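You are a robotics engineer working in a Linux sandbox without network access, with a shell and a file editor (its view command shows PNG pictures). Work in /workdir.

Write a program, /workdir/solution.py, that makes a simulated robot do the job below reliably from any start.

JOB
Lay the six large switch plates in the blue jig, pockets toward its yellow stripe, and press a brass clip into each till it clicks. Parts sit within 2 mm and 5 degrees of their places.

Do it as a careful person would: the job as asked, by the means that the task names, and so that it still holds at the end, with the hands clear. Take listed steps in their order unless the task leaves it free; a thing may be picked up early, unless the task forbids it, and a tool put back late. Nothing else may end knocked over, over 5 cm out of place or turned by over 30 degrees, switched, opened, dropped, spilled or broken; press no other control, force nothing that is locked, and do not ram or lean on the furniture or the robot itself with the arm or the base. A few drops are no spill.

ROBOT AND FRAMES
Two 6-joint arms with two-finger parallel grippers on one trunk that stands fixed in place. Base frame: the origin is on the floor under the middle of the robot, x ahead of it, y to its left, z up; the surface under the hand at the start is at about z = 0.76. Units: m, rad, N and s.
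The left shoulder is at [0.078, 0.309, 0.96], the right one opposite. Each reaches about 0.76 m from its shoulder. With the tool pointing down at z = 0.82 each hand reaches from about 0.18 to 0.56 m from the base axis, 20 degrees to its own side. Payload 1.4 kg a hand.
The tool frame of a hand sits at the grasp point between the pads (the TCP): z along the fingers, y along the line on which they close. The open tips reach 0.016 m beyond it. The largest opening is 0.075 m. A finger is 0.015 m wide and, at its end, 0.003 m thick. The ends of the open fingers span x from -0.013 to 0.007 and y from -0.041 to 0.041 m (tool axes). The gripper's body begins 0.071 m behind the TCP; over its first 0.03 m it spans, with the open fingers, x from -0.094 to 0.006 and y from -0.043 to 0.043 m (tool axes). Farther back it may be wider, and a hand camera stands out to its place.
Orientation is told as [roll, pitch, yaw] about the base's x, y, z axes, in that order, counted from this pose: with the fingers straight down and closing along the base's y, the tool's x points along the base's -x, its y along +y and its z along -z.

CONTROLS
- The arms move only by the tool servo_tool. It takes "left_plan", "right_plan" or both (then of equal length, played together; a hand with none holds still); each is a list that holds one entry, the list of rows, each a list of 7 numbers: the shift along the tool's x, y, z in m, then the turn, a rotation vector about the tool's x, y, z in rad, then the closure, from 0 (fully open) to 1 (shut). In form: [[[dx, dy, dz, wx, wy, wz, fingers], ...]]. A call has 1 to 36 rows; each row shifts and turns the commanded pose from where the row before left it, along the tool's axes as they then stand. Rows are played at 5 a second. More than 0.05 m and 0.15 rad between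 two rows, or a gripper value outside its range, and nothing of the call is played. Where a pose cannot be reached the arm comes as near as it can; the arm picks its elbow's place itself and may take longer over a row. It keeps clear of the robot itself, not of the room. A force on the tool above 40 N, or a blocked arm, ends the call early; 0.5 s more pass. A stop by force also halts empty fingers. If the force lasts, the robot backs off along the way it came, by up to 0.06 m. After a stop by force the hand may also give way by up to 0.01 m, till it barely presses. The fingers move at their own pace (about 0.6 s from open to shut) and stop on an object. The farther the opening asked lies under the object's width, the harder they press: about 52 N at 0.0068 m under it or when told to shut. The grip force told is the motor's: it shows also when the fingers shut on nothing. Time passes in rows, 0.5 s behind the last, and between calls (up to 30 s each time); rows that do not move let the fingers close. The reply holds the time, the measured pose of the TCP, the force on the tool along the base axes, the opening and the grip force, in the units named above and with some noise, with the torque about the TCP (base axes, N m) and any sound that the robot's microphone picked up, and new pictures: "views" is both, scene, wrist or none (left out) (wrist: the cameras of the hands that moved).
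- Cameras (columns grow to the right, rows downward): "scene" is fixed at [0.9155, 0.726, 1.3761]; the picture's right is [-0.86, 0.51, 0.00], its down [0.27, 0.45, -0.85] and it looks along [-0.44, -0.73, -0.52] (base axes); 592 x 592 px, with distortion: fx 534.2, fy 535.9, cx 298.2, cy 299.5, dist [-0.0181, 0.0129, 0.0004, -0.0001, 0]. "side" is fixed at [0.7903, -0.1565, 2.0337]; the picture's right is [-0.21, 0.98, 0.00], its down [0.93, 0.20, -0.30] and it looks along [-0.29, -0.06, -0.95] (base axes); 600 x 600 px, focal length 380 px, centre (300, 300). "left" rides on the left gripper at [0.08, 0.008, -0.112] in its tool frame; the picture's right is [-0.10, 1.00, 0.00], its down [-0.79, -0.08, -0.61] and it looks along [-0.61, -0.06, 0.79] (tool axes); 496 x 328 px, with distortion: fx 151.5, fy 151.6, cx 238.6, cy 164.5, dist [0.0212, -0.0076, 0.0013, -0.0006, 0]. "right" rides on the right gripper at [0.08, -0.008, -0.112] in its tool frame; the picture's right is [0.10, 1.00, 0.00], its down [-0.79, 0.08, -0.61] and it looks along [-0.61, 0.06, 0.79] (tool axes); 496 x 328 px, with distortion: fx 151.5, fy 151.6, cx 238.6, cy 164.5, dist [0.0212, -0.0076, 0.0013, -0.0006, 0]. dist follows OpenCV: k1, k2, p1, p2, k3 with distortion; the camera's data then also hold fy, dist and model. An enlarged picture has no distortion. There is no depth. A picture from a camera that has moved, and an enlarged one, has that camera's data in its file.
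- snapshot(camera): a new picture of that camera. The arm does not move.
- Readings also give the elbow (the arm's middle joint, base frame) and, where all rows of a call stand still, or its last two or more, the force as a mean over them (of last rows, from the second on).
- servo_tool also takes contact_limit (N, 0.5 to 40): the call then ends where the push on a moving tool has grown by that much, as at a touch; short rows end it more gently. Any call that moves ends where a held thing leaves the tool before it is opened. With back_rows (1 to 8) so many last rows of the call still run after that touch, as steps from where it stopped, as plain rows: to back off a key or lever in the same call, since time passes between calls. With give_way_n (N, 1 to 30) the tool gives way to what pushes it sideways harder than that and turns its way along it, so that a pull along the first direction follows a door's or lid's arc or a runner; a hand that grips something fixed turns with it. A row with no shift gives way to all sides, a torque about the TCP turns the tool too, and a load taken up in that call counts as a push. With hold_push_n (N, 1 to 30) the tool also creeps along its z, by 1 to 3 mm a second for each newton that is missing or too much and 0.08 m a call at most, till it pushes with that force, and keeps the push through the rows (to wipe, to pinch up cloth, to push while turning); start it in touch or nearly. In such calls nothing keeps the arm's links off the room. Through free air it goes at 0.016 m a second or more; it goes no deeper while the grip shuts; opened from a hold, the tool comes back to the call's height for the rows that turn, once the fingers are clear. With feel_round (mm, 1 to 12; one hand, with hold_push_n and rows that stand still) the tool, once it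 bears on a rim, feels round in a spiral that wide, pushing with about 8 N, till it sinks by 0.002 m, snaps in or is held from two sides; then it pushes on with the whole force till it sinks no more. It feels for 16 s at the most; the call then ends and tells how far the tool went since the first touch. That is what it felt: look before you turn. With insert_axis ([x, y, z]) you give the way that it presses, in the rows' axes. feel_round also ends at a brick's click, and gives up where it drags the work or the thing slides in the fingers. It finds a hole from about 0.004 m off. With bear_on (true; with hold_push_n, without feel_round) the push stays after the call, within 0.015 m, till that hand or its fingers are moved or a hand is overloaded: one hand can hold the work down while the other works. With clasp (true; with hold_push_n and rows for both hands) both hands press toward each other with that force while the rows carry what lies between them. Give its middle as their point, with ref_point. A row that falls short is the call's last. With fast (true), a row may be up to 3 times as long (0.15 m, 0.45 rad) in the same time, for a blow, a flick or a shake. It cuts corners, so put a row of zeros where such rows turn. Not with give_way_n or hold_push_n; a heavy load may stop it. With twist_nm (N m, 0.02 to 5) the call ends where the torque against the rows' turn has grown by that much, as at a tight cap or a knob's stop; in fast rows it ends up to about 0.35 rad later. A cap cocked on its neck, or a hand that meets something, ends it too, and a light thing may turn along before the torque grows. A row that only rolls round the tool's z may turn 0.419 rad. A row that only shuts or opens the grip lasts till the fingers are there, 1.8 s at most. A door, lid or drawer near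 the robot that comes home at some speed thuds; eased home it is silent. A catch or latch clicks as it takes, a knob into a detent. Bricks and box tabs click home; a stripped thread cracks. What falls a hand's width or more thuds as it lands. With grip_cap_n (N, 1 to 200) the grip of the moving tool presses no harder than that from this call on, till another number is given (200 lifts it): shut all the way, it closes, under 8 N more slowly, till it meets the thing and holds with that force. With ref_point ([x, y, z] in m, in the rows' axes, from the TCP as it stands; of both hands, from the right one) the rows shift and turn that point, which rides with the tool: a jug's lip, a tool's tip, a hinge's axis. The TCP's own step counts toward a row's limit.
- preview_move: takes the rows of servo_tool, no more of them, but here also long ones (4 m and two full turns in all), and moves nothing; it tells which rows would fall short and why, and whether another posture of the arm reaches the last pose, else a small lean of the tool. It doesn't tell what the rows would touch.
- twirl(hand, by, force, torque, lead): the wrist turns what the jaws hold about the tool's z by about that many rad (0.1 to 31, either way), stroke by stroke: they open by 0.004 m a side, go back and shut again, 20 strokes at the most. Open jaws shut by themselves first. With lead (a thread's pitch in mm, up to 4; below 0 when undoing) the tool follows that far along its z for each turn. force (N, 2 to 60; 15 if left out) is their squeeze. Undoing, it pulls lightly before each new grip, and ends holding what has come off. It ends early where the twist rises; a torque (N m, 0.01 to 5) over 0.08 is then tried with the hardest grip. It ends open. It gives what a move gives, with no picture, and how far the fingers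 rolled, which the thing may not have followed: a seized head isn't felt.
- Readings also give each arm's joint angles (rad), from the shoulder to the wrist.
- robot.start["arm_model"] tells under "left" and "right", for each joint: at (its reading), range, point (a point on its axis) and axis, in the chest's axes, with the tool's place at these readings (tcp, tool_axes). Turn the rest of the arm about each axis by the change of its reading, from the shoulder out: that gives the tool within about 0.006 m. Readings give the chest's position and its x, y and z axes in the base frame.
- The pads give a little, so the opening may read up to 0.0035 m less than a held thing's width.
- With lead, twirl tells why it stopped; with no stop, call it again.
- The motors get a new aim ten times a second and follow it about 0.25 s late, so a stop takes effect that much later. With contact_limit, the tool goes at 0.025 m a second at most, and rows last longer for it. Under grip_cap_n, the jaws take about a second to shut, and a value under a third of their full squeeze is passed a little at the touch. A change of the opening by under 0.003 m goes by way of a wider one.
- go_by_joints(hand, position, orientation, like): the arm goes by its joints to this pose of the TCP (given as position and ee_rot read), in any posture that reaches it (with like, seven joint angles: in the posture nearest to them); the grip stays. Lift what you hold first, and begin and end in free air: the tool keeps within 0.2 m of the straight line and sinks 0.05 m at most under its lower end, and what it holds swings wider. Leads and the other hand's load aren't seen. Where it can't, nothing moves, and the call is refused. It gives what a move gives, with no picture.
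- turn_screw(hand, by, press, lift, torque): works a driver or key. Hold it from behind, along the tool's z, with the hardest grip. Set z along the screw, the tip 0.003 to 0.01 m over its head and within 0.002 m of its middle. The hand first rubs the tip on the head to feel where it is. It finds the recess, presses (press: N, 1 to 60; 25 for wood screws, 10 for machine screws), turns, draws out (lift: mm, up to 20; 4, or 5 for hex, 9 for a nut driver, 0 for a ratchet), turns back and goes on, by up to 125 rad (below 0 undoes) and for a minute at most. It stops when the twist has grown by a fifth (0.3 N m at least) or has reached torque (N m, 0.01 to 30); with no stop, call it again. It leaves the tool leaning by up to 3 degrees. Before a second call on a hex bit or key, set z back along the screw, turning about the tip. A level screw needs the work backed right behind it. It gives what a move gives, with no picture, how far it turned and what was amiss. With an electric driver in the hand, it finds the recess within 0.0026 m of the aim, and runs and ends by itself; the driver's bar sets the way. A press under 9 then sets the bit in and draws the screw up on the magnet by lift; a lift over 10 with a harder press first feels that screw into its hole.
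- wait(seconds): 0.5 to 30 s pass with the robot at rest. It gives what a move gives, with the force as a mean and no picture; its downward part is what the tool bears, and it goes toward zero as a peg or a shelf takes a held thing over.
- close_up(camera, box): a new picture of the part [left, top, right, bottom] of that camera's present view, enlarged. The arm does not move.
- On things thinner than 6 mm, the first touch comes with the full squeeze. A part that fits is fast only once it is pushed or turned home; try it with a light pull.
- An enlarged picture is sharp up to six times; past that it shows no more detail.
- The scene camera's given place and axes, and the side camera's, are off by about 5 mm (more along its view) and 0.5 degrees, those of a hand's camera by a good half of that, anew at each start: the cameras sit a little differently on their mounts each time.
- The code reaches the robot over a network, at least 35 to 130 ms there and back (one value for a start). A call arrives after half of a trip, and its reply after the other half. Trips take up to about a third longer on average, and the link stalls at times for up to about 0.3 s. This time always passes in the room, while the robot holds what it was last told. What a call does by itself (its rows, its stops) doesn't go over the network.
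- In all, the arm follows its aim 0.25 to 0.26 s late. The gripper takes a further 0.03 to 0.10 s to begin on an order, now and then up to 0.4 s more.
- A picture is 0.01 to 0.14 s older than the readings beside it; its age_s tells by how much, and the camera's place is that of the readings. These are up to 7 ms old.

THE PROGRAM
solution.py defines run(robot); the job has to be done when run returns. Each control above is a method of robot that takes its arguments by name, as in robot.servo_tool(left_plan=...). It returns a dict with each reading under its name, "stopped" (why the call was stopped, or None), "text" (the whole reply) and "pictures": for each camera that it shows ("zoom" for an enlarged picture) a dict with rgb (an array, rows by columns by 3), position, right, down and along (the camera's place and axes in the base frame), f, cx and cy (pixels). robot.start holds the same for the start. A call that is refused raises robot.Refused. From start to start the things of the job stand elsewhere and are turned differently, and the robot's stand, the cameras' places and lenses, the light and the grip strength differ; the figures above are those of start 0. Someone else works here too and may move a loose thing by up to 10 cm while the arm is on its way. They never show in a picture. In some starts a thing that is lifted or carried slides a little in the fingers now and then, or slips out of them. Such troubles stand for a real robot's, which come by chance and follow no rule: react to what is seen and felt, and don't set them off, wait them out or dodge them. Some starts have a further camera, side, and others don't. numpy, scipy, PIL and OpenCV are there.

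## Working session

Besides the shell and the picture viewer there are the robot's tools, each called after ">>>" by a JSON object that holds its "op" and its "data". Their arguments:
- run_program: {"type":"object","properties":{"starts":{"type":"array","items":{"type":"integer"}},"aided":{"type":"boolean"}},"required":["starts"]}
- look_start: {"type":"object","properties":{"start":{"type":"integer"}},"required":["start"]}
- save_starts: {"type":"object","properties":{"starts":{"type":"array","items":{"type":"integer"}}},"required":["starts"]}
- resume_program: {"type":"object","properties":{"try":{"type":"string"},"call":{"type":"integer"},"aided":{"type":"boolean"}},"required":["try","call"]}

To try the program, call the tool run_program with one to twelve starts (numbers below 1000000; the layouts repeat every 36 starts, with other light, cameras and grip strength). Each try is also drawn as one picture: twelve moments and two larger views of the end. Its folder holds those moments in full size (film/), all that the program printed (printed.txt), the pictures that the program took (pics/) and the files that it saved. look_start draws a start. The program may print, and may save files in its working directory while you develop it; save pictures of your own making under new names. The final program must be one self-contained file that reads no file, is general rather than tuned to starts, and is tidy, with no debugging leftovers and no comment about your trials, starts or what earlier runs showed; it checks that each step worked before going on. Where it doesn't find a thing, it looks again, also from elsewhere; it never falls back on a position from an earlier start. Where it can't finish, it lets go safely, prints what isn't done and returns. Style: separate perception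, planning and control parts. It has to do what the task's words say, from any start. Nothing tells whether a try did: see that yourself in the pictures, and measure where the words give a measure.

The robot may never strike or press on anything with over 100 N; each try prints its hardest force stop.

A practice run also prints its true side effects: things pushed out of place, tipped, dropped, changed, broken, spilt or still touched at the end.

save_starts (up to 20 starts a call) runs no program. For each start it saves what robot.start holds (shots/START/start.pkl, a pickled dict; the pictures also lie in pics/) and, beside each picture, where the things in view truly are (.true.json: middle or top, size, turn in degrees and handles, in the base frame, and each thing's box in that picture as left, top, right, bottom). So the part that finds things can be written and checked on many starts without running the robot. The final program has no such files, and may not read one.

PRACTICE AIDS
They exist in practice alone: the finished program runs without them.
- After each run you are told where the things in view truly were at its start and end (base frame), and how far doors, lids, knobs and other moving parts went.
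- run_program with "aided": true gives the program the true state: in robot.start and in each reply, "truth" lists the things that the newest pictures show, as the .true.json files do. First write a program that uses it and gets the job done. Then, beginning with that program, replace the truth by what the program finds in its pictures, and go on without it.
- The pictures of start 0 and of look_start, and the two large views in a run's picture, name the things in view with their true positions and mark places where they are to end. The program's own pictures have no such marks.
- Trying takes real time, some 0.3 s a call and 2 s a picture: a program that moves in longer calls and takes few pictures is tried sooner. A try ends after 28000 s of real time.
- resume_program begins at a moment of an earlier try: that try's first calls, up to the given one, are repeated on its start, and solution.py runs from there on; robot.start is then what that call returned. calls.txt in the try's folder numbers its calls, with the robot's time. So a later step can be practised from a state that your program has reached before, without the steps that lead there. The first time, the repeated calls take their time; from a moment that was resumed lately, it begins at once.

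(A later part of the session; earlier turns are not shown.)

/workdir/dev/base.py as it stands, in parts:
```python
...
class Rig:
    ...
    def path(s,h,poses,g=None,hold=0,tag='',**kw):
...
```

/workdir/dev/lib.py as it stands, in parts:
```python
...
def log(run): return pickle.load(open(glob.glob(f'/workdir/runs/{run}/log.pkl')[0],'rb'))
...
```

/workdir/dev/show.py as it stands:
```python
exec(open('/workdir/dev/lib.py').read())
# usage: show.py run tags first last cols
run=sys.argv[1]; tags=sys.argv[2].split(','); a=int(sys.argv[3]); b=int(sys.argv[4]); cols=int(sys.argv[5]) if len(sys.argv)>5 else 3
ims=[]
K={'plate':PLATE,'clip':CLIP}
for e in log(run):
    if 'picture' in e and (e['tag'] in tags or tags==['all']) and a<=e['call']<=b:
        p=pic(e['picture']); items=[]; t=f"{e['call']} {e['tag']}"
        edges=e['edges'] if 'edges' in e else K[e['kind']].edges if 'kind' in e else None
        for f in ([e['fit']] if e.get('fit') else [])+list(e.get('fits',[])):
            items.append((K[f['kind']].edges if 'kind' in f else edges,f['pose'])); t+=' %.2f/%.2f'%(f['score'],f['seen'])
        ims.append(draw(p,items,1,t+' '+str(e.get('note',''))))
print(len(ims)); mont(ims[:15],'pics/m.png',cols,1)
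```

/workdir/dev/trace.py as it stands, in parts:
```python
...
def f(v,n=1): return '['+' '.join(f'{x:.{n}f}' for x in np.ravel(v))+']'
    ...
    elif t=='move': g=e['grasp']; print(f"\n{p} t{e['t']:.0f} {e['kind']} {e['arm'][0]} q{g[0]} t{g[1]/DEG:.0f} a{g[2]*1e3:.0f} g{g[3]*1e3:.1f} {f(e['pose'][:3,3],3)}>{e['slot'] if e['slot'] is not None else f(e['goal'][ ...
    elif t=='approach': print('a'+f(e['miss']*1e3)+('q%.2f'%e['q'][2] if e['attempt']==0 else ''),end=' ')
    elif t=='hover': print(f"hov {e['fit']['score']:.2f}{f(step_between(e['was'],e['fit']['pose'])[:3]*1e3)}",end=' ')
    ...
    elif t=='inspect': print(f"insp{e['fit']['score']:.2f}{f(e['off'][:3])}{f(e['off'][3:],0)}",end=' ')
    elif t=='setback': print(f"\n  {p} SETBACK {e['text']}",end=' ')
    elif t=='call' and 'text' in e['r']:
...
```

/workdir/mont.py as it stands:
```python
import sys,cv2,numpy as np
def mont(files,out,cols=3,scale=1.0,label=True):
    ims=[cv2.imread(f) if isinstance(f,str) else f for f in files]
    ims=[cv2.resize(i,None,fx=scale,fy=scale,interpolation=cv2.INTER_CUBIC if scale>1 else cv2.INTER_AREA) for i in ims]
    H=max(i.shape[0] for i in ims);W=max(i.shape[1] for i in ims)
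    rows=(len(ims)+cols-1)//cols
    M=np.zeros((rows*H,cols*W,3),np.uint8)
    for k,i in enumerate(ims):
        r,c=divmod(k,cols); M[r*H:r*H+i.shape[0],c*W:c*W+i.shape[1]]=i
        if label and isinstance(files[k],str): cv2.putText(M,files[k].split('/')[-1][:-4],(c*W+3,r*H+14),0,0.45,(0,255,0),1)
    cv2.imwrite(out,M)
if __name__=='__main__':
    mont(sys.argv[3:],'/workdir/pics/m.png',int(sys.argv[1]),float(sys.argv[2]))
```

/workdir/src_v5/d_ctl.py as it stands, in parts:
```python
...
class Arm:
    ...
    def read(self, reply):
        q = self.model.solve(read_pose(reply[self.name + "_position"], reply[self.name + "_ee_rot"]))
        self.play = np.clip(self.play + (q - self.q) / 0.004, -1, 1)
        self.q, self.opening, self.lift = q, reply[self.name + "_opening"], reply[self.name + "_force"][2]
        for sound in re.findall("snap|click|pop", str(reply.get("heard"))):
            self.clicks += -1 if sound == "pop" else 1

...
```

View /workdir/pics/m1.png

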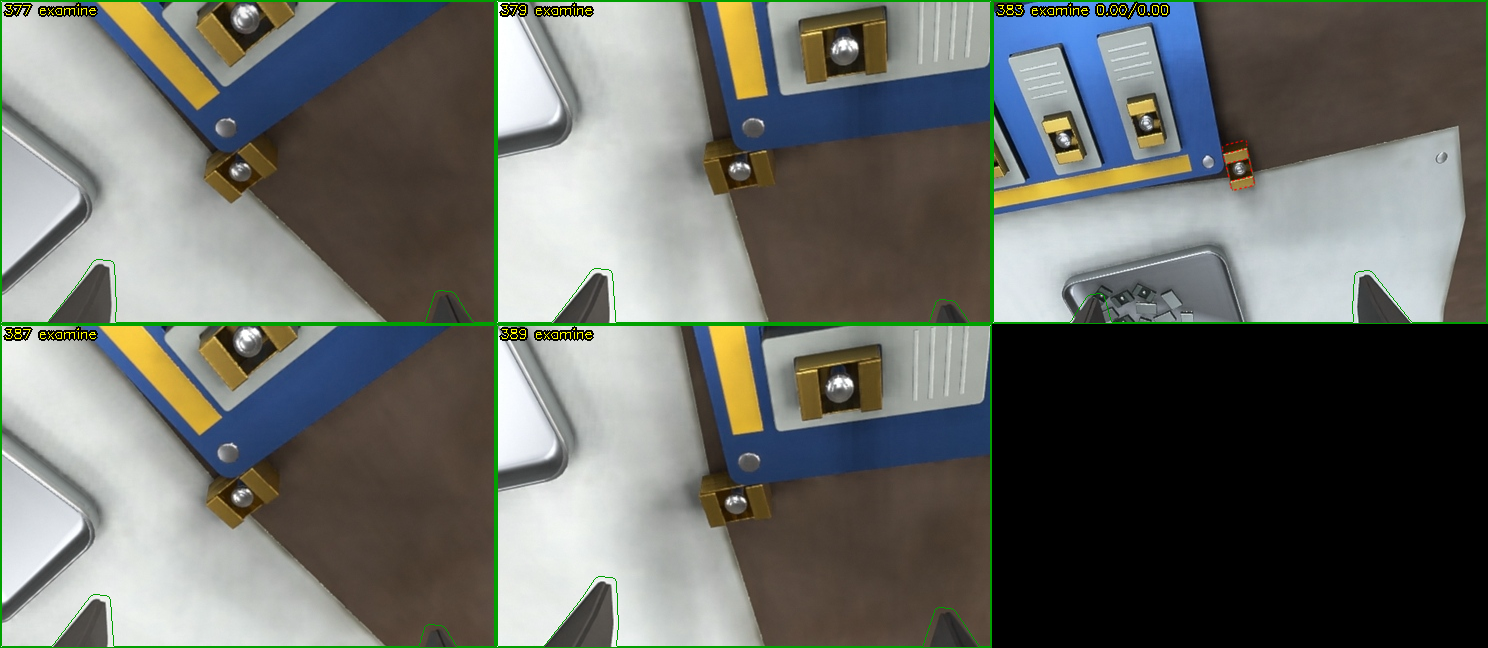

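View /workdir/pics/m.png

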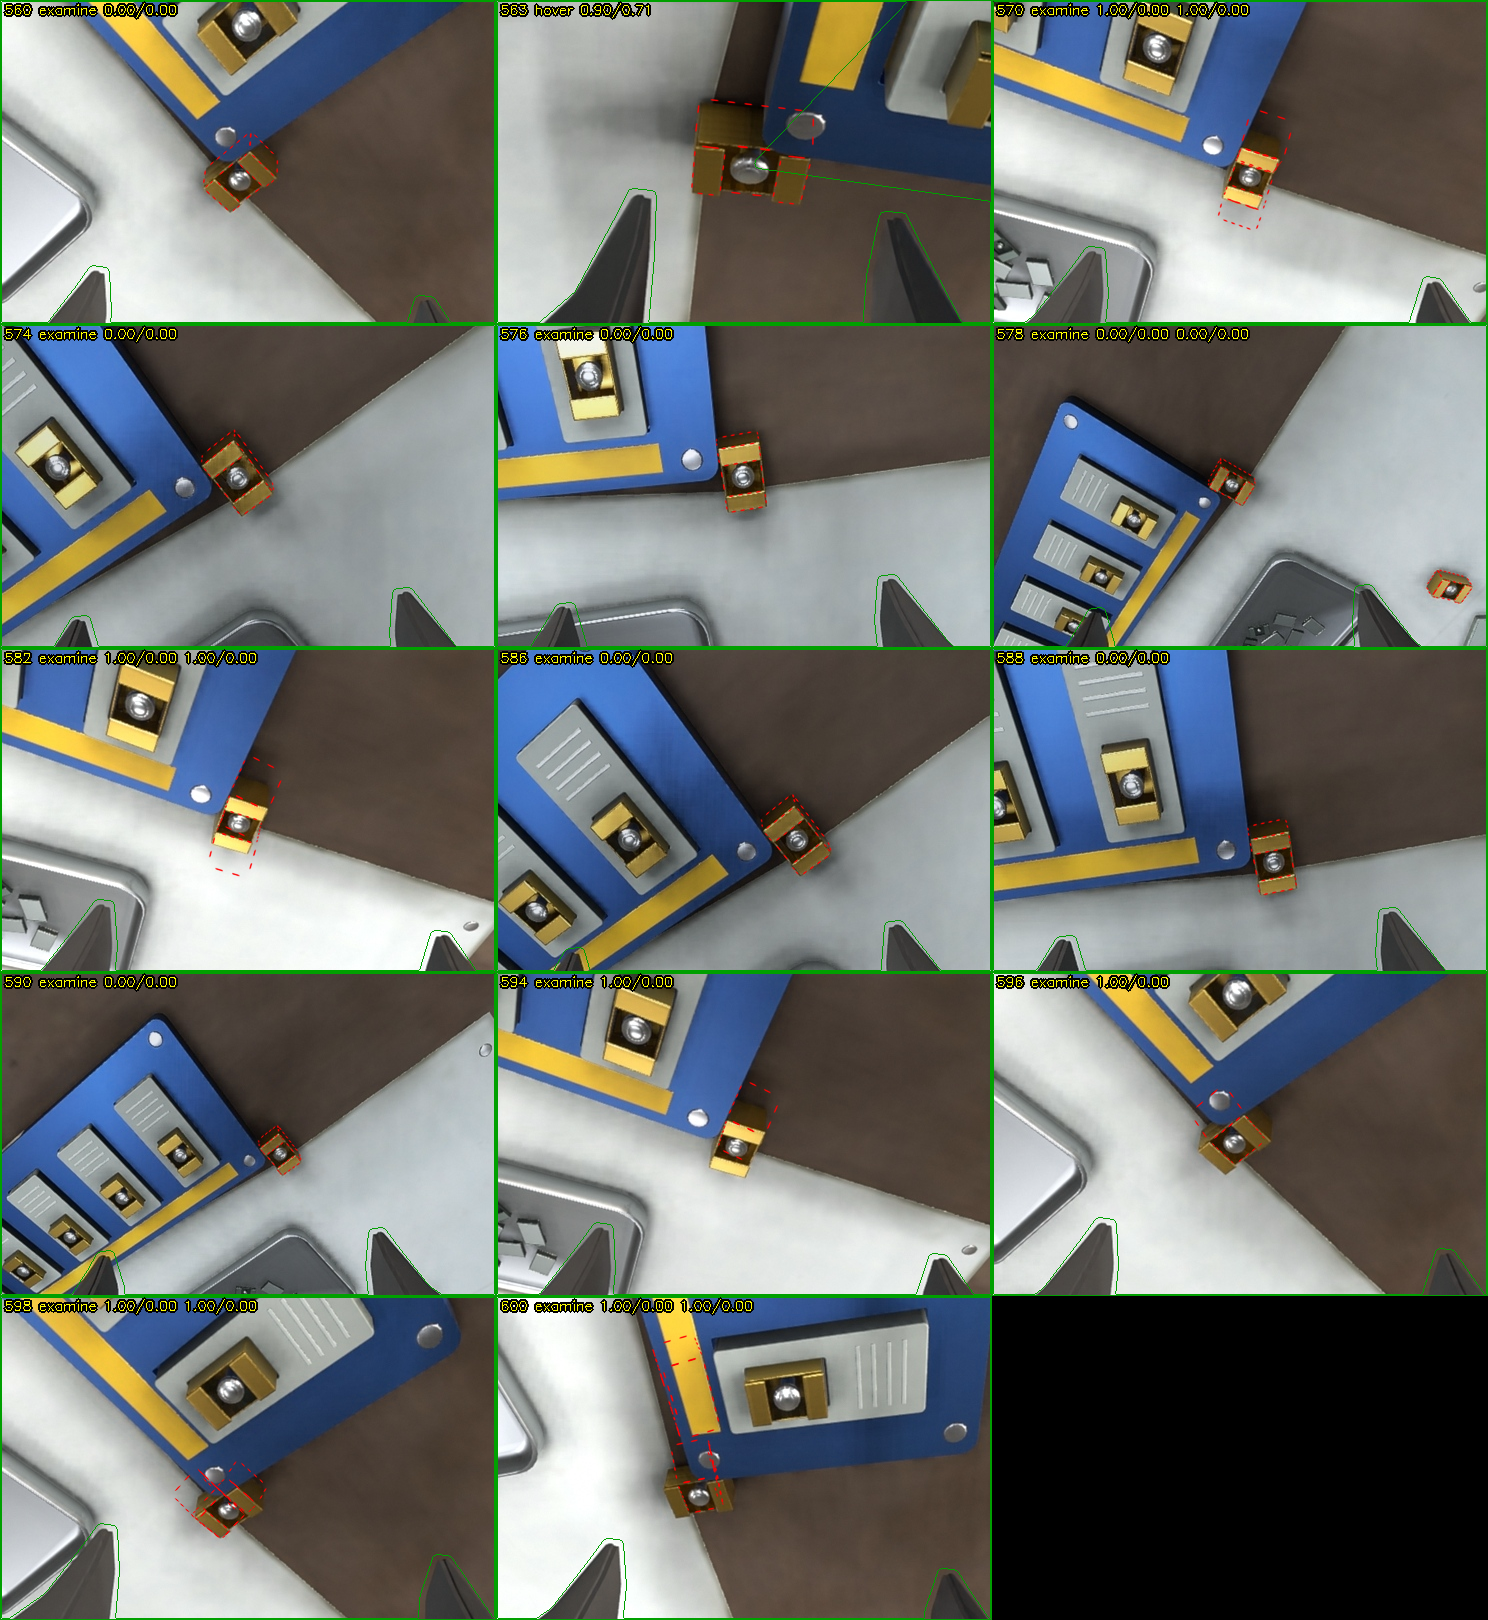

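```bash
cd /workdir && python3 - <<'E'
import re
s=open('dev/trace.py').read()
s=s.replace("    elif t=='setback'","    elif t=='check': print(f\"CHK{e['slot']}\",end=' ')\n    elif t=='outline': print('ol%.1f/%d'%(abs(e['misses']).max() if len(e['misses']) else 9,len(e['misses'])),end=' ')\n    elif t=='floor': print('fl%.1f'%(e['rise']*1e3),end=' ')\n    elif t=='setback'")
s=s.replace("elif t=='approach': print('a'+f(e['miss']*1e3)+('q%.2f'%e['q'][2] if e['attempt']==0 else ''),end=' ')","elif t=='approach': print('a'+(f(e['miss']*1e3)+('q%.2f'%e['q'][2] if e['attempt']==0 else '') if len(sys.argv)>4 else ''),end=' ')")
open('dev/trace.py','w').write(s)
E
python3 dev/trace.py 020_start6 | cut -c1-900 | tail -16
```

```text
  154 SETBACK a plate is no longer where it was 
158 t381 plate r q0 t0 a0 g8.0 [0.374 -0.279 0.762]>0 hov 1.00[-0.7 0.2 -0.1] a fl-2.2 a grip[-1.3 0.7 -0.2] o-1.1 h0.88 a h0.91 IN[-0.2 -0.4 0.7] CHK0 insp0.91[-0.5 0.2 0.3][21 -1 3] ol0.1/8 
178 t421 plate r q1 t0 a0 g8.0 [0.510 -0.263 0.759]>2 hov 0.95[-2.5 -1.7 -0.2] a fl-0.4 a a grip[-2.0 0.2 -0.8] o-0.6 h0.98[-0.1 0.1 0.2][25 1 -3] j0.92[2.1 -1.1 0.0] a a h0.90 j0.67[1.9 -0.0 -0.9] IN[0.0 -2.1 0.1] ol2.8/4 h1.00 j0.97[2.0 -1.2 0.4] a a h0.93 j0.82[1.2 -1.7 -1.1] IN[-0.1 0.5 0.4] CHK2 insp0.84[-0.0 0.4 0.2][20 -3 -5] ol0.5/8 
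208 t494 plate r q1 t3 a0 g8.0 [0.475 -0.113 0.759]>3 hov 0.99[-0.7 -0.9 0.5] a fl-1.6 a a grip[0.5 -0.2 0.1] o-1.0 h0.98 a a h0.80 j0.88[1.0 -1.7 -1.1] IN[-0.1 -0.1 0.8] CHK3 insp0.90[-0.1 -0.3 0.4][19 -1 -10] ol0.4/8 
230 t544 plate r q0 t21 a0 g8.0 [0.568 -0.108 0.759]>5 hov 0.97[0.2 -0.7 -1.0] a a fl-1.1 a a a grip[-2.3 -1.4 0.7] o-0.9 h0.81 a a a h0.74 j0.92[-0.2 -0.9 -2.1] IN[0.9 -1.9 3.1] ol2.3/6 h0.88 a a a h0.87 j0.88[-0.7 -0.2 -1.8] IN[0.3 -0.2 2.5] CHK5 insp0.95[-0.4 -0.3 0.0][11 -3 -0] ol0.9/8 
264 t627 plate r q0 t21 a0 g8.0 [0.586 -0.342 0.759]>4 hov 0.97[-2.8 -1.4 0.2] a fl-1.9 a grip[-1.3 0.9 -1.3] o-0.9 h0.85 j0.91[-0.2 -0.4 -1.6] a a h0.85 j0.92[-0.3 -0.1 -1.9] IN[-0.4 -1.8 3.8] ol2.3/6 h0.94 a h0.91 j0.93[-0.4 -0.4 -2.1] IN[-0.0 -1.6 3.9] ol2.3/6 h0.94 a a h0.82 j0.89[-0.1 -0.4 -1.8] IN[-0.2 -0.2 1.3] CHK4 insp0.93[-0.2 0.4 0.3][15 0 -2] ol0.7/8 
303 t719 clip l q2 t0 a0 g8.0 [0.432 0.328 0.760]>5 hov 0.97[0.4 -1.4 -0.2] a fl-0.6 a a grip[-2.2 0.5 0.9] o-1.0 h0.88[-1.5 0.1 -0.0][-1 2 1] a a <317 heard: snap> h0.81 j0.75[0.4 0.5 -0.7] IN[0.3 -0.4 -0.0]click CHK5 insp0.86[-0.3 0.3 0.0][-12 -10 1] ol0.4/8 insp0.76[-0.3 0.3 0.0][-2 -16 4] 
325 t768 clip l q0 t0 a0 g8.0 [0.489 0.186 0.760]>4 hov 1.00[2.1 -1.0 -1.9] a a a fl-0.0 a grip[-1.7 0.6 -0.5] o-1.3 h0.85[-1.9 -0.1 -0.0][1 11 0] a a h0.51 IN[0.1 0.3 0.4] p10:3N <343 heard: snap> p16:5Nclick CHK4 insp1.00[0.2 -0.1 0.3][-3 -45 -1] ol0.3/8 insp0.68[-0.5 -0.3 0.1][-7 -13 -14] CHK4 insp0.86[0.5 -0.9 -0.8][-49 -33 6] ol0.5/6 
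352 t828 clip l q2 t0 a0 g8.0 [0.558 0.189 0.759]>3 hov 0.88[2.7 -2.3 -1.0] a fl0.1 a a grip[-2.2 0.7 -0.6] o-1.4 h0.86 a a <366 heard: snap> h0.43 j0.77[-0.6 1.0 -1.4] IN[0.6 -0.4 0.6]click CHK3 insp0.86[-0.4 -0.1 0.1][-15 -7 -3] ol0.4/7 insp0.76[-0.5 0.4 0.2][34 -11 1] 
374 t879 clip l q0 t9 a0 g8.0 [0.524 0.309 0.759]>2 hov 1.00[3.0 -0.8 -3.0] a fl1.3 a a a grip[-0.0 0.5 -0.5] o-1.2 h0.95[-1.8 0.1 -0.0][0 7 -2] a a a a h0.89 IN[-0.4 -0.2 0.9] <393 heard: snap> p10:2Nclick CHK2 insp1.00[0.9 -0.4 0.3][3 -39 5] ol0.6/8 insp0.57[0.4 -0.6 -0.2][-3 -13 9] CHK2 insp0.72[0.8 0.0 -0.3][42 -5 5] ol0.4/6 
405 t956 clip r q3 t12 a0 g8.0 [0.452 0.003 0.759]>0 hov 0.97[1.0 0.9 -1.5] a fl0.5 a grip[-0.8 -2.2 -0.5] o-1.5 h0.96[0.1 -1.2 0.0][12 1 -1] j0.98[2.2 -1.4 0.6] a a h0.71 j0.73[2.4 -2.0 -0.4] IN[0.2 0.3 0.1] p10:3N <421 heard: snap> p16:6Nclick CHK0 insp0.82[0.0 -0.8 0.7][16 2 -4] ol0.4/8 insp0.52[-0.3 -0.1 -0.1][27 10 -20] 
430 t1014 clip l q2 t21 a0 g8.0 [0.613 0.278 0.757]>1 hov 0.97[-1.1 -0.4 -1.2] a fl-0.2 a grip[0.8 0.4 -0.8] o-1.1 h1.00 j0.86[-0.3 0.2 -1.8] a a h0.83 IN[-1.1 -1.0 -0.2] <445 heard: snap> p10:4Nclick <448 stopped in row 5 (left hand): the held thing left the tool; the commanded pose is now the measured one> 
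  448 SETBACK the left arm stopped: stopped in row 5 (left hand): the held thing left the tool; the commanded pose is now the measured one CHK0 insp0.88[0.4 0.0 -0.4][42 -16 -8] ol0.8/6 insp0.78[0.1 -0.1 -0.2][21 -16 -20] CHK1 insp0.89[0.1 0.7 0.2][21 -20 -7] ol0.9/6 CHK2 insp0.78[0.6 -0.5 0.1][15 -1 -0] ol0.4/6 insp0.71[0.5 0.2 -0.1][58 -3 8] 
  466 SETBACK a clip is no longer where it was CHK0 insp0.88[0.2 -0.0 -0.4][39 -11 -6] ol0.8/6 insp0.80[0.1 -0.2 -0.2][18 -16 -20] CHK1 insp0.92[0.2 0.8 0.1][23 -26 -8] ol0.8/6 insp0.74[-0.1 1.2 -0.0][40 -15 4] CHK2 insp0.75[0.7 0.5 -0.1][82 -5 4] ol0.4/6 insp0.76[0.6 0.3 -0.1][63 -5 10] CHK2 insp0.93[0.2 -0.6 0.5][8 -10 0] ol0.7/8 CHK3 insp0.69[0.5 -0.8 -0.6][-72 -36 7] ol0.5/6 insp0.76[-0.2 -0.8 -0.2][-71 -25 -1] CHK3 insp1.00[0.4 0.4 0.2][-0 -52 -5] ol0.5/8 CHK3 insp0.89[-0.4 -0.5 0.2][-84 -13 2] ol0.6/7 CHK4 insp0.86[0.4 -1.0 -0.7][-45 -30 4] ol0.6/6 insp0.84[-0.3 -1.2 -0.1][-59 -18 -11] CHK5 insp0.86[0.4 -0.3 -0.7][-59 -21 6] ol0.9/6 insp0.82[-0.3 -0.0 -0.1][-38 -16 6] 
496 t1227 plate l q0 t0 a16 g8.0 [0.393 0.020 0.768]>[0.29 0.00] hov 0.82[-3.1 -2.0 1.0] a grip[0.4 -0.1 3.1] o-1.1 
513 t1270 plate l q0 t0 a0 g8.0 [0.282 0.014 0.762]>3 hov 0.91[-0.4 -0.2 0.2] a fl-1.8 a a grip[-1.6 2.9 0.9] o-0.8 h0.88 a h0.82 j0.73[-1.2 0.3 -0.8] IN[-0.4 0.5 0.9] CHK3 insp0.92[0.4 -0.1 0.2][-3 -29 2] ol0.7/8 CHK3 insp0.80[0.0 0.3 -0.1][7 -15 12] CHK0 insp0.88[0.3 0.0 -0.4][41 -13 -7] ol0.7/6 insp0.83[0.2 -0.1 -0.3][18 -19 -22] CHK1 insp0.89[0.1 0.7 0.2][20 -20 -6] ol1.0/6 insp0.74[-0.1 1.1 -0.0][38 -13 1] CHK2 insp0.83[0.4 0.4 -0.2][74 -14 2] ol0.5/6 insp0.66[0.4 0.4 -0.1][60 -12 0] CHK3 insp0.89[0.3 -0.6 -0.2][-40 -23 7] ol0.5/6 insp0.73[0.1 -1.0 -0.0][-80 -25 -14] CHK4 insp0.86[0.4 -0.7 -0.8][-44 -29 2] ol0.7/6 insp0.72[-0.3 -0.8 -0.2][-53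 -19 -12] CHK5 insp0.86[0.4 -0.3 -0.8][-61 -22 5] ol0.8/6 insp0.80[-0.2 0.0 -0.1][-38 -17 3] 
```

```bash
cd /workdir && for s in 10 12 15 21; do echo "== $s"; python3 dev/trace.py 020_start$s | grep -B1 -A2 -E "SETBACK the (plate|clip) does|SETBACK the (left|right)" | cut -c1-620; done
```

```text
== 10
221 t502 plate r q3 t21 a0 g8.0 [0.585 -0.474 0.761]>0 hov 0.98[-1.2 2.4 -0.2] a fl-3.2 a a a grip[-0.3 -0.6 1.6] o-0.9 h0.88[0.0 -4.6 0.1][-9 1 -1] j0.96[0.2 1.8 -0.8] a a h0.80 j0.95[1.0 1.6 -0.9] IN[-0.2 -2.6 1.4] ol3.0/4 h0.93 j0.93[1.0 1.6 -0.1] a h0.80 j0.96[1.2 1.6 -0.6] IN[-0.4 -2.7 1.3] ol3.0/4 h0.93 a h0.86 j0.91[1.9 1.7 -0.1] IN[0.4 -2.4 1.0] ol3.0/4 h0.98 a a h0.87 j0.91[1.7 2.1 -0.2] IN[0.4 -2.3 1.1] ol3.0/4 
  262 SETBACK the plate does not go into its seat CHK1 insp0.91[0.1 0.1 0.1][23 -3 -4] ol0.5/8 
276 t627 plate r q0 t0 a0 g8.0 [0.304 -0.157 0.761]>3 hov 0.91[-0.7 -1.9 0.5] a fl-0.6 a a grip[-1.0 -0.8 0.6] o-1.2 h0.94 a h0.97 IN[-0.5 -0.4 1.6] CHK3 insp0.91[-0.1 0.1 0.1][5 -1 -3] ol0.5/8 
297 t673 plate r q2 t24 a0 g8.0 [0.542 -0.547 0.761]>[0.48 -0.40] hov 0.99[0.9 1.7 -0.3] a fl-1.4 a grip[-0.9 1.2 -0.2] o-0.9 
== 12
371 t897 clip l q0 t0 a0 g8.0 [0.434 0.211 0.760]>3 hov 0.96[1.1 -1.4 -2.6] a fl1.3 a a grip[-2.0 0.9 0.4] o-1.1 h0.95 a <384 heard: snap> h0.70 j0.77[-0.9 0.2 -0.8] IN[0.3 0.2 -0.5]click CHK3 insp1.00[0.3 0.2 0.3][-16 -41 5] ol0.4/8 insp0.78[-0.4 -0.0 0.1][-23 -18 9] CHK3 insp0.78[0.6 -0.8 -0.6][-83 -24 6] ol0.5/6 CHK3 insp1.00[0.3 0.3 0.5][1 -51 1] ol0.4/8 CHK3 insp0.74[-0.3 -0.9 0.2][-100 -26 8] ol0.6/7 
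  396 SETBACK the clip does not sit in its seat CHK2 insp0.78[0.5 -1.2 -0.7][-68 -16 6] ol0.8/6 CHK3 insp0.75[0.5 -0.6 -0.5][-79 -26 6] ol0.5/6 CHK4 insp0.89[-0.1 -0.1 0.3][-35 -6 6] ol0.8/6 
406 t979 clip l q0 t0 a0 g8.0 [0.403 0.328 0.760]>5 hov 0.89[-3.4 -1.1 2.6] a fl-3.0 a grip[-0.2 1.4 -0.7] o-1.0 h0.86 a <418 heard: snap> h0.43 IN[-0.1 0.2 0.1]click CHK5 insp0.86[0.1 0.1 0.5][-12 -36 1] ol0.3/8 insp0.78[-0.3 -0.1 0.1][-20 -18 13] CHK5 insp0.79[-0.3 -0.1 0.3][-46 -14 3] ol0.7/6 
428 t1027 clip l q2 t0 a0 g8.0 [0.437 0.443 0.760]>4 hov 1.00[-0.9 -1.6 -1.8] a fl0.3 a grip[-0.9 0.1 -0.4] o-1.3 h1.00 a <440 heard: snap> h0.85 IN[-0.1 0.4 0.0]click CHK4 insp0.86[0.1 -0.5 0.5][-15 -32 3] ol0.5/7 insp0.81[-0.4 -0.8 0.1][-21 -14 14] 
--
478 t1147 clip l q2 t15 a0 g8.0 [0.513 0.324 0.758]>0 hov 1.00[-2.7 0.7 -3.4] a fl1.5 a grip[-2.0 1.3 0.1] o-1.1 h0.80 a h0.81 IN[-0.8 0.1 0.3] p10:2N p16:2N <494 heard: snap> p22:6Nclick <497 stopped in row 3 (left hand): the held thing left the tool; the commanded pose is now the measured one> 
  497 SETBACK the left arm stopped: stopped in row 3 (left hand): the held thing left the tool; the commanded pose is now the measured one CHK0 insp0.72[0.8 0.0 -0.3][42 -11 -6] ol0.4/6 CHK1 insp0.67[0.6 0.9 -0.5][34 -12 -6] ol0.8/6 insp0.65[0.0 0.3 0.0][-1 -8 22] 
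510 t1243 clip l q0 t36 a0 g8.0 [0.663 0.271 0.759]>[0.53 0.23] hov 0.95[6.4 -1.9 -5.9] a fl-0.3 a a grip[-0.1 0.0 -0.7] o-1.0 
530 t1290 clip l q2 t12 a0 g8.0 [0.543 0.232 0.757]>2 hov 1.00[-2.6 2.8 -2.6] a fl1.2 a a a grip[-2.3 0.8 -0.1] o-1.5 h0.80 a a h0.69 IN[-0.7 -0.0 0.1] p10:3N <548 heard: snap> p16:4Nclick CHK2 insp0.92[1.0 -0.5 0.4][-20 -36 3] ol0.5/8 insp0.51[0.3 0.1 -0.0][19 -9 10] CHK2 insp1.00[0.5 -0.9 -0.1][-40 -11 3] ol1.1/6 CHK0 insp0.72[0.7 -0.0 -0.3][41 -10 -5] ol0.4/6 insp0.76[0.5 0.5 -0.1][67 -6 -0] CHK1 insp0.67[0.6 1.1 -0.6][39 -16 -9] ol0.7/6 insp0.63[0.0 0.5 -0.0][2 -10 19] CHK2 insp0.97[0.6 -0.9 -0.3][-37 -10 3] ol1.1/6 insp0.63[0.2 -0.6 0.2][-52 -18 -13] CHK3 insp0.78[0.4 -0.5 -0.6][-78 -27 7] ol0.6/6 insp0.76[-
== 15
== 21
198 t437 plate r q1 t21 a0 g8.0 [0.503 -0.081 0.759]>5 hov 0.97[-2.0 -0.5 -0.5] a fl-2.0 a grip[-2.0 -2.1 -0.3] o-0.9 h0.95 j1.00[0.3 -1.6 0.0] a a h0.95 IN[-0.0 -1.2 2.5] CHK5 insp0.82[0.1 -0.6 0.1][-158 3 -15] ol1.8/8 CHK5 insp0.50[0.7 -0.3 0.2][47 -20 1] ol2.6/8 CHK5 insp0.85[0.3 -1.4 0.6][-44 -11 -5] ol2.1/8 CHK5 insp0.76[0.3 0.1 0.7][54 -35 9] ol2.7/8 
  226 SETBACK the plate does not sit in its seat 
260 t645 plate l q1 t3 a0 g8.0 [0.398 0.105 0.771]>[0.40 0.20] hov 1.00[3.3 -1.2 -2.2] a grip[0.6 0.1 2.0] o-0.5 
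277 t694 plate l q0 t0 a0 g8.0 [0.397 0.201 0.760]>5 hov 1.00[-0.9 3.1 0.6] a fl-1.2 a a grip[-2.3 1.2 -0.2] o-0.9 h1.00 a h0.91 IN[-0.4 0.3 1.1] CHK5 insp0.91[-0.4 -0.2 0.3][-11 -0 4] ol0.5/8 
```

```bash
cd /workdir && python3 dev/trace.py 020_start10 221 262 v | cut -c1-1200; python3 dev/show.py 020_start10 hover,held 221 262 3
```

```text
221 t502 plate r q3 t21 a0 g8.0 [0.585 -0.474 0.761]>0 hov 0.98[-1.2 2.4 -0.2] a[0.2 1.5 0.3]q-0.87 fl-3.2 a[0.8 1.0 -1.6]q-0.94 a[1.0 0.2 1.1] a[0.5 -0.7 -0.1] grip[-0.3 -0.6 1.6] o-0.9 h0.88[0.0 -4.6 0.1][-9 1 -1] j0.96[0.2 1.8 -0.8] a[-1.0 -0.4 4.1]q0.31 a[-1.6 -0.8 0.3] h0.80 j0.95[1.0 1.6 -0.9] IN[-0.2 -2.6 1.4] ol3.0/4 h0.93 j0.93[1.0 1.6 -0.1] a[-0.1 1.1 0.8]q0.31 h0.80 j0.96[1.2 1.6 -0.6] IN[-0.4 -2.7 1.3] ol3.0/4 h0.93 a[-0.8 1.4 1.7]q0.20 h0.86 j0.91[1.9 1.7 -0.1] IN[0.4 -2.4 1.0] ol3.0/4 h0.98 a[0.7 1.7 1.3]q0.21 a[-1.2 -0.4 1.1] h0.87 j0.91[1.7 2.1 -0.2] IN[0.4 -2.3 1.1] ol3.0/4 
  262 SETBACK the plate does not go into its seat 
9
```

View /workdir/pics/m.png

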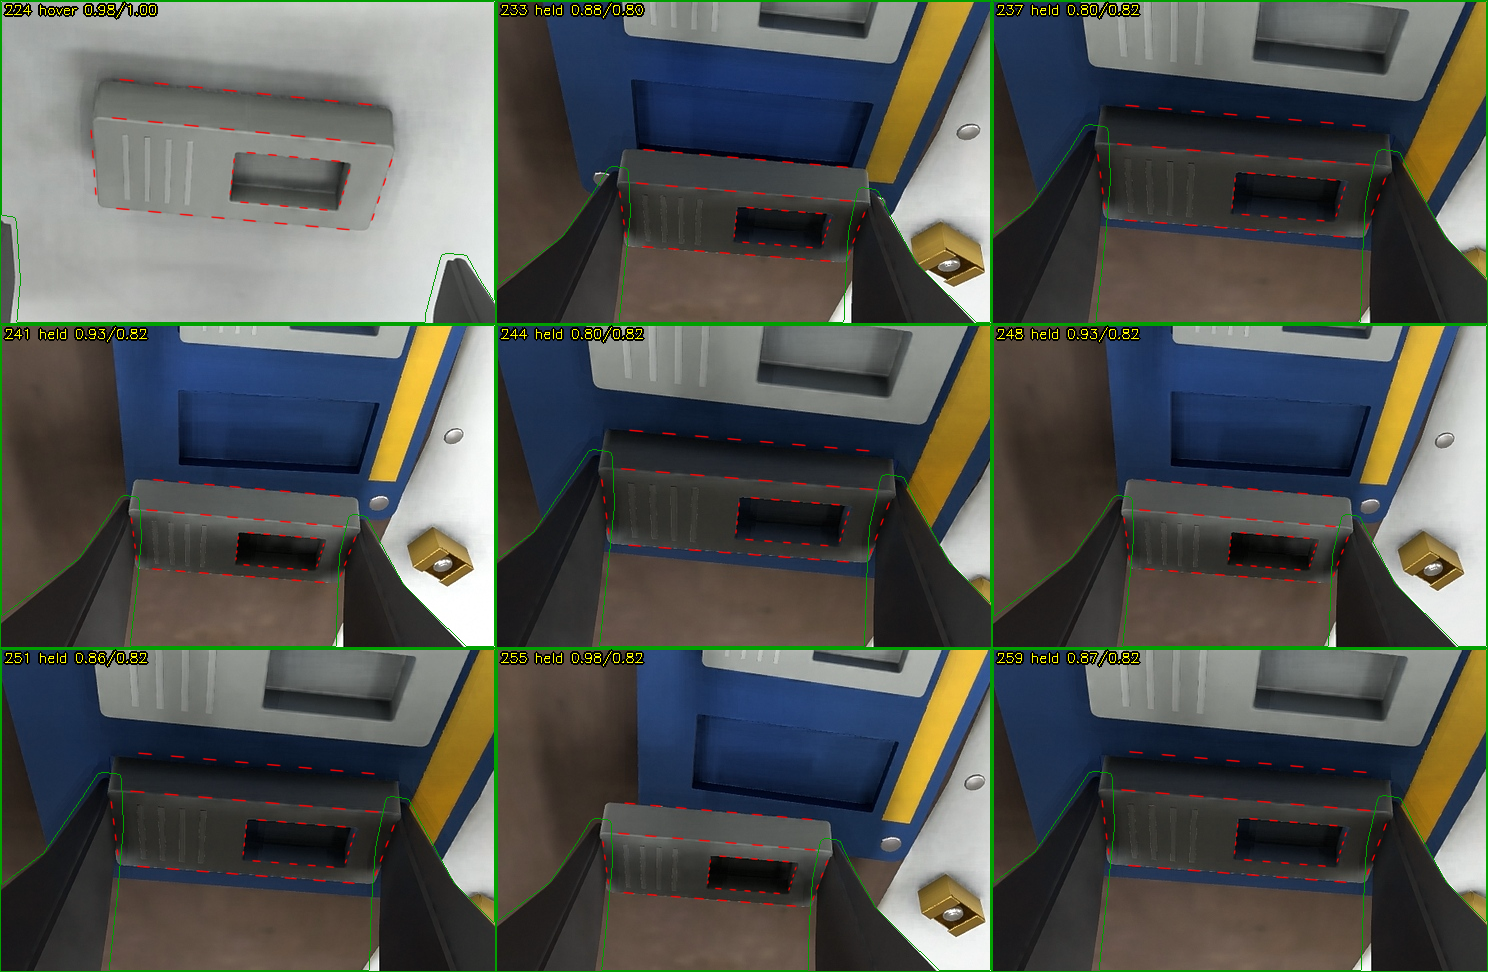

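```bash
cd /workdir && cat dev/calls.py; python3 dev/calls.py 020_start6 443 450 | cut -c1-200; python3 dev/calls.py 020_start12 492 499 | cut -c1-200; python3 dev/trace.py 020_start15 | grep -A8 "t[0-9]* clip" | cut -c1-500 | tail -12; python3 dev/trace.py 020_start16 | grep "clip" | cut -c1-500
```

```text
exec(open('/workdir/dev/lib.py').read())
# usage: calls.py run first last : per call, nominal position and aim change
run=sys.argv[1]; a,b=map(int,sys.argv[2:4])
def f(v,n=1): return '['+' '.join(f'{x:.{n}f}' for x in np.ravel(v))+']'
p0=None
for e in log(run):
    if not a<=e['call']<=b: continue
    if e['tag']!='call': print('   ',e['tag'],f(e['off']) if 'off' in e else e.get('text',''),'%.2f'%e['fit']['score'] if e.get('fit') else ''); continue
    if e['n']!='servo_tool': continue
    k=list(e['kw'])[0]; n=k[:-5]; rows=np.array(e['kw'][k][0]); r=e['r']; P=read_pose(r[n+'_position'],r[n+'_ee_rot'])
    if p0 is None: p0=P
    print(e['call'],'t%.1f'%e['t'],n[0],len(rows),'cmd',f(P[:3,:3]@rows[:,:3].sum(0)*1e3),'c%.2f'%rows[-1,6],'pos',f((P-p0)[:3,3]*1e3),'rot',f(Rotation.from_matrix(P[:3,:3]@p0[:3,:3].T).as_rotvec()*1e3,0),'F',f(r[n+'_force'],0),'o%.1f'%(r[n+'_opening']*1e3),r.get('heard') or '',r['stopped'] or '')
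443 t1047.9 l 22 cmd [-7.6 7.1 -10.6] c1.00 pos [0.0 0.0 0.0] rot [0 0 0] F [-2 3 1] o11.9  
    held  0.83
    track  0.84
    inserted [-1.1 -1.0 -0.2 16.5 10.5 4.0] 
445 t1049.4 l 3 cmd [2.8 -2.8 -0.0] c1.00 pos [1.9 -0.1 -0.8] rot [-6 -5 2] F [1 -0 4] o11.9 snap 
    press  
446 t1050.2 l 1 cmd [1.9 -0.1 1.2] c1.00 pos [2.7 0.8 -1.0] rot [-8 -6 4] F [-3 2 5] o11.9  
447 t1051.9 l 2 cmd [0.0 0.0 0.0] c0.68 pos [2.6 0.1 -3.0] rot [-12 -9 4] F [-0 -1 1] o24.6  
448 t1053.4 l 7 cmd [-6.1 14.7 34.4] c0.68 pos [0.0 3.8 7.4] rot [-12 -8 5] F [-1 1 1] o23.8  stopped in row 5 (left hand): the held thing left the tool; the commanded pose is now the measured one
    setback the left arm stopped: stopped in row 5 (left hand): the held thing left the tool; the commanded pose is now the measured one 
449 t1055.4 l 7 cmd [-7.1 14.4 28.1] c0.68 pos [-8.4 19.3 25.4] rot [-7 4 2] F [2 -3 -1] o23.8  
450 t1056.5 l 2 cmd [-0.3 -2.6 32.1] c0.68 pos [-10.3 18.0 53.7] rot [-2 5 -1] F [2 -1 -1] o23.8  
492 t1179.6 l 3 cmd [2.9 -3.3 -1.2] c1.00 pos [0.0 0.0 0.0] rot [0 0 0] F [-4 5 2] o11.9  
    press  
493 t1180.9 l 3 cmd [0.0 -0.0 -6.0] c1.00 pos [-0.4 -0.5 -0.2] rot [0 0 -2] F [-2 2 2] o11.9  
    press  
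494 t1182.1 l 3 cmd [-0.0 0.0 -6.0] c1.00 pos [-0.7 0.2 -1.4] rot [2 2 -1] F [-3 2 6] o11.9 snap 
    press  
495 t1183.1 l 2 cmd [0.7 -0.5 12.6] c1.00 pos [-0.3 0.1 -0.3] rot [2 2 -1] F [-1 1 3] o11.9  
496 t1184.3 l 2 cmd [0.0 0.0 0.0] c0.68 pos [-0.4 0.1 -3.2] rot [6 5 -2] F [-1 2 1] o24.9  
497 t1185.5 l 7 cmd [-5.0 14.6 35.2] c0.68 pos [-0.1 0.2 3.4] rot [9 8 -3] F [-1 0 -1] o23.9  stopped in row 3 (left hand): the held thing left the tool; the commanded pose is now the measured one
    setback the left arm stopped: stopped in row 3 (left hand): the held thing left the tool; the commanded pose is now the measured one 
498 t1187.6 l 7 cmd [-5.5 14.7 28.8] c0.68 pos [-8.8 15.8 24.7] rot [13 15 -3] F [4 -5 -1] o23.9  
499 t1188.7 l 2 cmd [-3.5 -3.1 37.2] c0.68 pos [-10.2 14.3 59.5] rot [14 13 -6] F [-2 2 -2] o23.9  
330 t803 clip l q0 t0 a0 g8.0 [0.501 0.312 0.759]>5 hov 0.97[2.9 -0.7 -2.8] a fl2.3 a a a grip[-0.2 -0.2 0.5] o-1.2 h0.88 j0.78[0.5 0.2 -0.6] a a a a <347 heard: snap> h0.56 j0.73[0.1 -0.2 -0.2] IN[0.1 0.7 -0.6]click CHK5 insp0.86[-0.4 0.3 0.1][-12 -5 -2] ol0.5/8 insp0.86[-0.5 -0.0 0.2][-30 -10 -5] 
355 t864 clip l q2 t0 a0 g8.0 [0.554 0.378 0.759]>4 hov 0.90[1.0 -1.2 -0.4] a fl0.0 a a grip[-0.5 0.9 0.0] o-1.1 h0.76 a a a h0.40 IN[-0.0 -0.5 0.7] p10:2N p16:3N <374 heard: snap> p22:6Nclick CHK4 insp0.86[-0.5 0.0 0.2][-10 -5 -1] ol0.5/8 insp0.80[-0.5 -0.1 0.2][-11 -14 -6] 
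381 t921 clip l q2 t9 a0 g8.0 [0.531 0.237 0.760]>2 hov 0.97[-0.7 0.0 -1.7] a fl0.4 a a a grip[0.6 -0.3 0.3] o-1.4 h0.93[-1.0 0.0 -0.0][-0 -3 -0] a a h0.43 IN[-0.2 -0.6 0.1] p10:2N p16:3N <400 heard: snap> p22:8Nclick CHK2 insp0.86[1.2 0.2 0.3][-1 -42 5] ol1.1/8 insp0.23[-0.3 -0.1 0.0][-15 -12 0] CHK2 insp0.79[0.8 -0.8 -0.6][-67 15 -4] ol0.6/6 insp0.74[0.3 -0.7 -0.3][-64 4 6] 
409 t980 clip l q2 t15 a0 g8.0 [0.507 0.107 0.760]>1 hov 0.96[-1.3 1.0 -3.0] a fl1.3 a a grip[-0.4 0.4 0.6] o-1.4 h0.88 a a h0.94 IN[-1.1 -4.7 3.5] h1.00 a a h0.91 IN[-0.5 -0.3 -0.1] p10:2N p16:3N <435 heard: snap> p22:6Nclick CHK1 insp0.86[1.2 -0.3 0.5][-4 -28 0] ol0.5/8 insp0.31[0.1 -0.7 0.1][-18 -10 -2] CHK1 insp0.70[0.6 0.4 -0.1][50 -11 -6] 
447 t1065 clip r q0 t21 a0 g8.0 [0.509 0.021 0.759]>0 hov 1.00[5.5 0.9 -2.7] a a fl1.7 a grip[0.0 -1.9 0.4] o-1.3 h1.00[2.4 0.2 0.0][-1 -2 -1] a a h0.71 j0.79[0.0 1.0 -1.6] IN[0.7 -0.2 0.3] p10:2N <464 heard: snap> p16:4Nclick CHK0 insp0.83[0.6 -0.3 0.5][13 -3 -3] ol0.4/6 insp0.66[0.4 -0.4 -0.0][-18 -14 5] 
474 t1128 clip l q2 t30 a0 g8.0 [0.564 0.041 0.759]>[0.36 0.07] hov 1.00[-0.6 -0.7 -0.7] a fl-1.7 a grip[-0.5 1.5 1.0] o-1.2 
493 t1168 clip l q2 t3 a0 g8.0 [0.354 0.072 0.760]>3 hov 0.92[-0.3 -0.0 0.3] a fl-0.4 a grip[-1.1 0.3 0.7] o-0.9 h0.88 a a h0.42 IN[-0.5 -0.5 0.1] p10:2N p16:3N <510 heard: snap> p22:5Nclick CHK3 insp0.82[-0.5 0.0 0.2][-10 -5 -2] ol1.0/7 insp0.81[-0.3 -0.3 0.0][-25 -16 -3] CHK0 insp0.97[0.7 0.2 -0.2][55 10 0] ol0.3/6 insp0.76[0.6 0.0 0.0][21 -15 6] CHK1 insp0.72[1.0 0.4 -0.7][34 -7 -4] ol0.2/6 insp0.72[0.7 0.6 -0.2][52 -12 -2] CHK2 insp0.97[0.5 -0.4 -0.6][-59 8 -4] ol0.6/6 insp0.74[0.0 -0.3 -0.3
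538 t1272 plate l q2 t0 a16 g2.5 [0.455 0.115 0.767]>[0.35 0.10] hov 0.71[5.7 0.9 -0.3] a a a grip[0.5 -0.5 -1.3] o-0.8 
557 t1321 plate l q0 t0 a0 g8.0 [0.335 0.111 0.762]>4 hov 0.89[-0.3 -0.1 0.2] a fl-1.6 a grip[-0.2 0.5 0.2] o-0.9 h0.82 a a a h0.71 IN[-0.6 0.3 1.0] CHK4 insp0.75[-0.2 -0.6 0.4][-15 -7 -7] ol0.7/8 CHK4 insp0.82[-0.2 -0.7 0.2][3 -15 -14] CHK0 insp0.87[0.8 0.2 -0.1][55 -18 -8] ol0.3/6 insp0.76[0.6 -0.0 0.0][18 -16 10] CHK1 insp0.72[1.0 0.3 -0.7][29 -6 -4] ol0.2/6 insp0.80[0.7 0.5 -0.2][43 -14 6] CHK2 insp0.97[0.5 -0.3 -0.6][-57 6 -3] ol0.7/6 insp0.76[0.1 -0.3 -0.3][-55 7 5] CHK3 insp0.87[0.6 -0.2 
316 t739 clip r q2 t0 a0 g8.0 [0.251 0.078 0.762]>0 hov 1.00[2.1 -3.6 1.3] a fl-0.5 a a grip[-0.0 -0.6 0.6] o-1.3 h0.71 a <329 heard: snap> h0.64 IN[-0.4 0.6 -1.0]click CHK0 insp0.86[-0.2 -0.4 0.4][19 -25 2] ol0.9/8 insp0.78[-0.4 -0.1 -0.0][20 -16 9] 
339 t796 clip l q2 t0 a0 g8.0 [0.511 0.254 0.760]>3 hov 0.84[0.5 -1.0 -1.0] a a fl0.1 a grip[0.3 0.0 -0.5] o-1.0 h0.76 j0.93[-1.1 1.5 -1.7] a a a h0.50 IN[-0.4 -0.4 0.5] p10:2N p16:5N <358 heard: snap> p22:6Nclick CHK3 insp0.86[-0.4 -0.0 0.2][-20 -5 1] ol0.4/6 insp0.80[-0.4 -0.1 0.2][-17 -18 -3] 
365 t855 clip l q0 t0 a0 g8.0 [0.532 0.315 0.760]>4 hov 0.92[-0.7 -0.4 -0.5] a fl-0.5 a a grip[-0.5 -0.1 0.1] o-0.9 h0.94 j0.94[-0.8 2.1 -1.2] a a <379 heard: snap> h0.53 IN[-0.4 0.3 0.6]click CHK4 insp0.86[0.0 -0.0 0.4][-14 -32 3] ol0.6/7 insp0.83[-0.5 -0.1 0.3][-8 -17 -6] 
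387 t905 clip l q0 t0 a0 g8.0 [0.480 0.422 0.761]>5 hov 1.00[1.5 -0.3 -1.1] a fl0.5 a a grip[-2.2 0.1 -0.1] o-1.2 h0.76[1.1 -0.2 -0.0][1 3 1] a a <401 heard: snap> h0.50 IN[-0.1 0.2 -0.0]click CHK5 insp0.86[-0.6 0.1 0.4][-24 -2 -1] ol0.5/6 insp0.83[-0.4 -0.0 0.3][-16 -13 -1] 
409 t953 clip l q2 t21 a0 g8.0 [0.619 0.312 0.758]>1 hov 0.97[3.0 -0.7 2.1] a a fl-3.5 a a grip[-0.9 -0.4 0.4] o-1.6 h0.79[-2.4 0.2 -0.0][-0 7 1] j0.90[-1.1 0.4 -1.9] a a a h0.75 IN[-2.6 -0.1 -1.4] p10:2N <428 heard: snap> p16:4Nclick <430 heard: pop> CHK1 insp0.96[-0.6 0.2 0.3][-7 15 -7] ol0.8/6 insp0.81[0.9 0.5 0.3][3 -9 -11] 
435 t1016 clip l q3 t30 a0 g8.0 [0.641 0.270 0.758]>[0.54 0.19] hov 0.93[0.0 2.1 -0.4] a a fl-0.5 a grip[-2.1 -0.4 0.4] o-1.2 
455 t1059 clip l q0 t6 a0 g8.0 [0.539 0.187 0.759]>2 hov 0.93[-0.5 -2.0 -1.1] a fl-0.4 a grip[-2.4 2.3 -0.6] o-0.9 h0.93 a a <468 heard: snap> h0.52 IN[0.1 0.0 -0.6]click CHK2 insp0.71[0.2 -0.1 0.3][-17 -39 4] ol1.3/7 insp0.34[-0.5 -0.2 0.1][-15 -15 -0] CHK2 insp0.83[0.7 0.6 -0.6][37 -23 -11] ol0.5/6 insp0.76[0.0 1.1 -0.2][70 -7 -6] CHK0 insp0.89[-0.0 0.1 -0.3][47 -16 -3] ol1.2/7 insp0.80[-0.2 0.0 -0.2][24 -14 2] CHK1 insp0.92[0.8 0.6 -0.5][30 -5 -4] ol0.6/6 insp0.83[1.2 0.7 0.2][-10 -16 -1] CHK
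```

```bash
cd /workdir && python3 dev/calls.py 020_start16 420 434 | cut -c1-200; python3 dev/show.py 020_start16 held,inspect 419 434 3; cat > /tmp/pops.py <<'E'
exec(open('/workdir/dev/lib.py').read())
import os
for run in sorted(os.listdir('/workdir/runs')):
    if not os.path.exists(f'/workdir/runs/{run}/log.pkl') or run<'010': continue
    try: L=log(run)
    except Exception as ex: continue
    s=[(e['call'],e['r'].get('heard')) for e in L if e['tag']=='call' and e['r'].get('heard')]
    if any(h!='snap' for _,h in s): print(run,[(c,h) for c,h in s if h!='snap'],len(s))
E
python3 /tmp/pops.py; ls runs/020_start16 runs/020_start16/film | head -30
```

```text
420 t984.9 l 23 cmd [-132.2 -407.9 54.5] c1.00 pos [0.0 0.0 0.0] rot [0 0 0] F [-2 2 0] o11.4  
    held  0.79
    track  0.90
422 t988.4 l 13 cmd [-1.7 2.7 -13.4] c1.00 pos [-2.6 5.9 -12.8] rot [-238 -143 2] F [-1 2 -0] o11.4  
    approach  
423 t992.2 l 16 cmd [4.4 -0.2 3.3] c1.00 pos [1.1 4.3 -8.8] rot [-237 -140 1] F [-1 3 1] o11.4  
    approach  
424 t995.8 l 15 cmd [1.6 0.7 0.1] c1.00 pos [3.2 5.3 -10.0] rot [-237 -138 0] F [-2 2 -0] o11.4  
    approach  
425 t1000.9 l 22 cmd [-8.3 7.2 -14.1] c1.00 pos [3.6 1.3 -22.8] rot [-7 2 10] F [-2 2 2] o11.4  
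    held  0.75
    track  0.84
    inserted [-2.6 -0.1 -1.4 9.3 16.9 5.8] 
427 t1002.5 l 4 cmd [5.0 -3.3 -0.7] c1.00 pos [5.4 0.9 -22.9] rot [-11 -3 8] F [-0 1 2] o11.4  
    press  
428 t1003.7 l 3 cmd [0.0 -0.0 -6.0] c1.00 pos [5.4 0.9 -23.5] rot [-11 -3 8] F [-0 1 4] o11.4 snap 
    press  
429 t1004.5 l 1 cmd [1.8 -0.4 7.3] c1.00 pos [6.3 1.5 -22.7] rot [-11 -3 6] F [-1 1 1] o11.4  
430 t1005.7 l 2 cmd [0.0 0.0 0.0] c0.69 pos [6.5 0.8 -22.9] rot [-13 -5 7] F [0 -0 2] o23.7 pop 
431 t1007.7 l 7 cmd [-6.1 15.2 37.5] c0.69 pos [0.8 18.0 -0.6] rot [-9 3 2] F [1 -3 0] o23.7  
432 t1009.3 l 2 cmd [2.7 -1.7 22.7] c0.00 pos [0.9 16.9 17.8] rot [-6 3 -0] F [1 0 -1] o74.5  
    check  
    inspect [-0.6 0.2 0.3 -6.6 14.7 -6.9] 0.96
    outline  
    inspect [0.9 0.5 0.3 2.7 -9.1 -10.8] 0.81
434 t1016.2 l 28 cmd [224.3 304.4 22.2] c0.00 pos [226.3 325.2 40.3] rot [20 -33 -60] F [-6 0 -0] o74.5  
4
013_start25 [(690, 'pop'), (692, 'pop'), (696, 'pop'), (704, 'pop')] 9
019_start14 [(468, 'pop')] 6
020_start16 [(430, 'pop')] 7
runs/020_start16:
calls.txt
film
film.png
log.pkl
pics
printed.txt
solution.py

runs/020_start16/film:
00_0s.png
01_40s.png
02_82s.png
03_122s.png
04_183s.png
05_267s.png
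06_380s.png
07_530s.png
08_733s.png
09_863s.png
10_1016s.png
11_1153s.png
```

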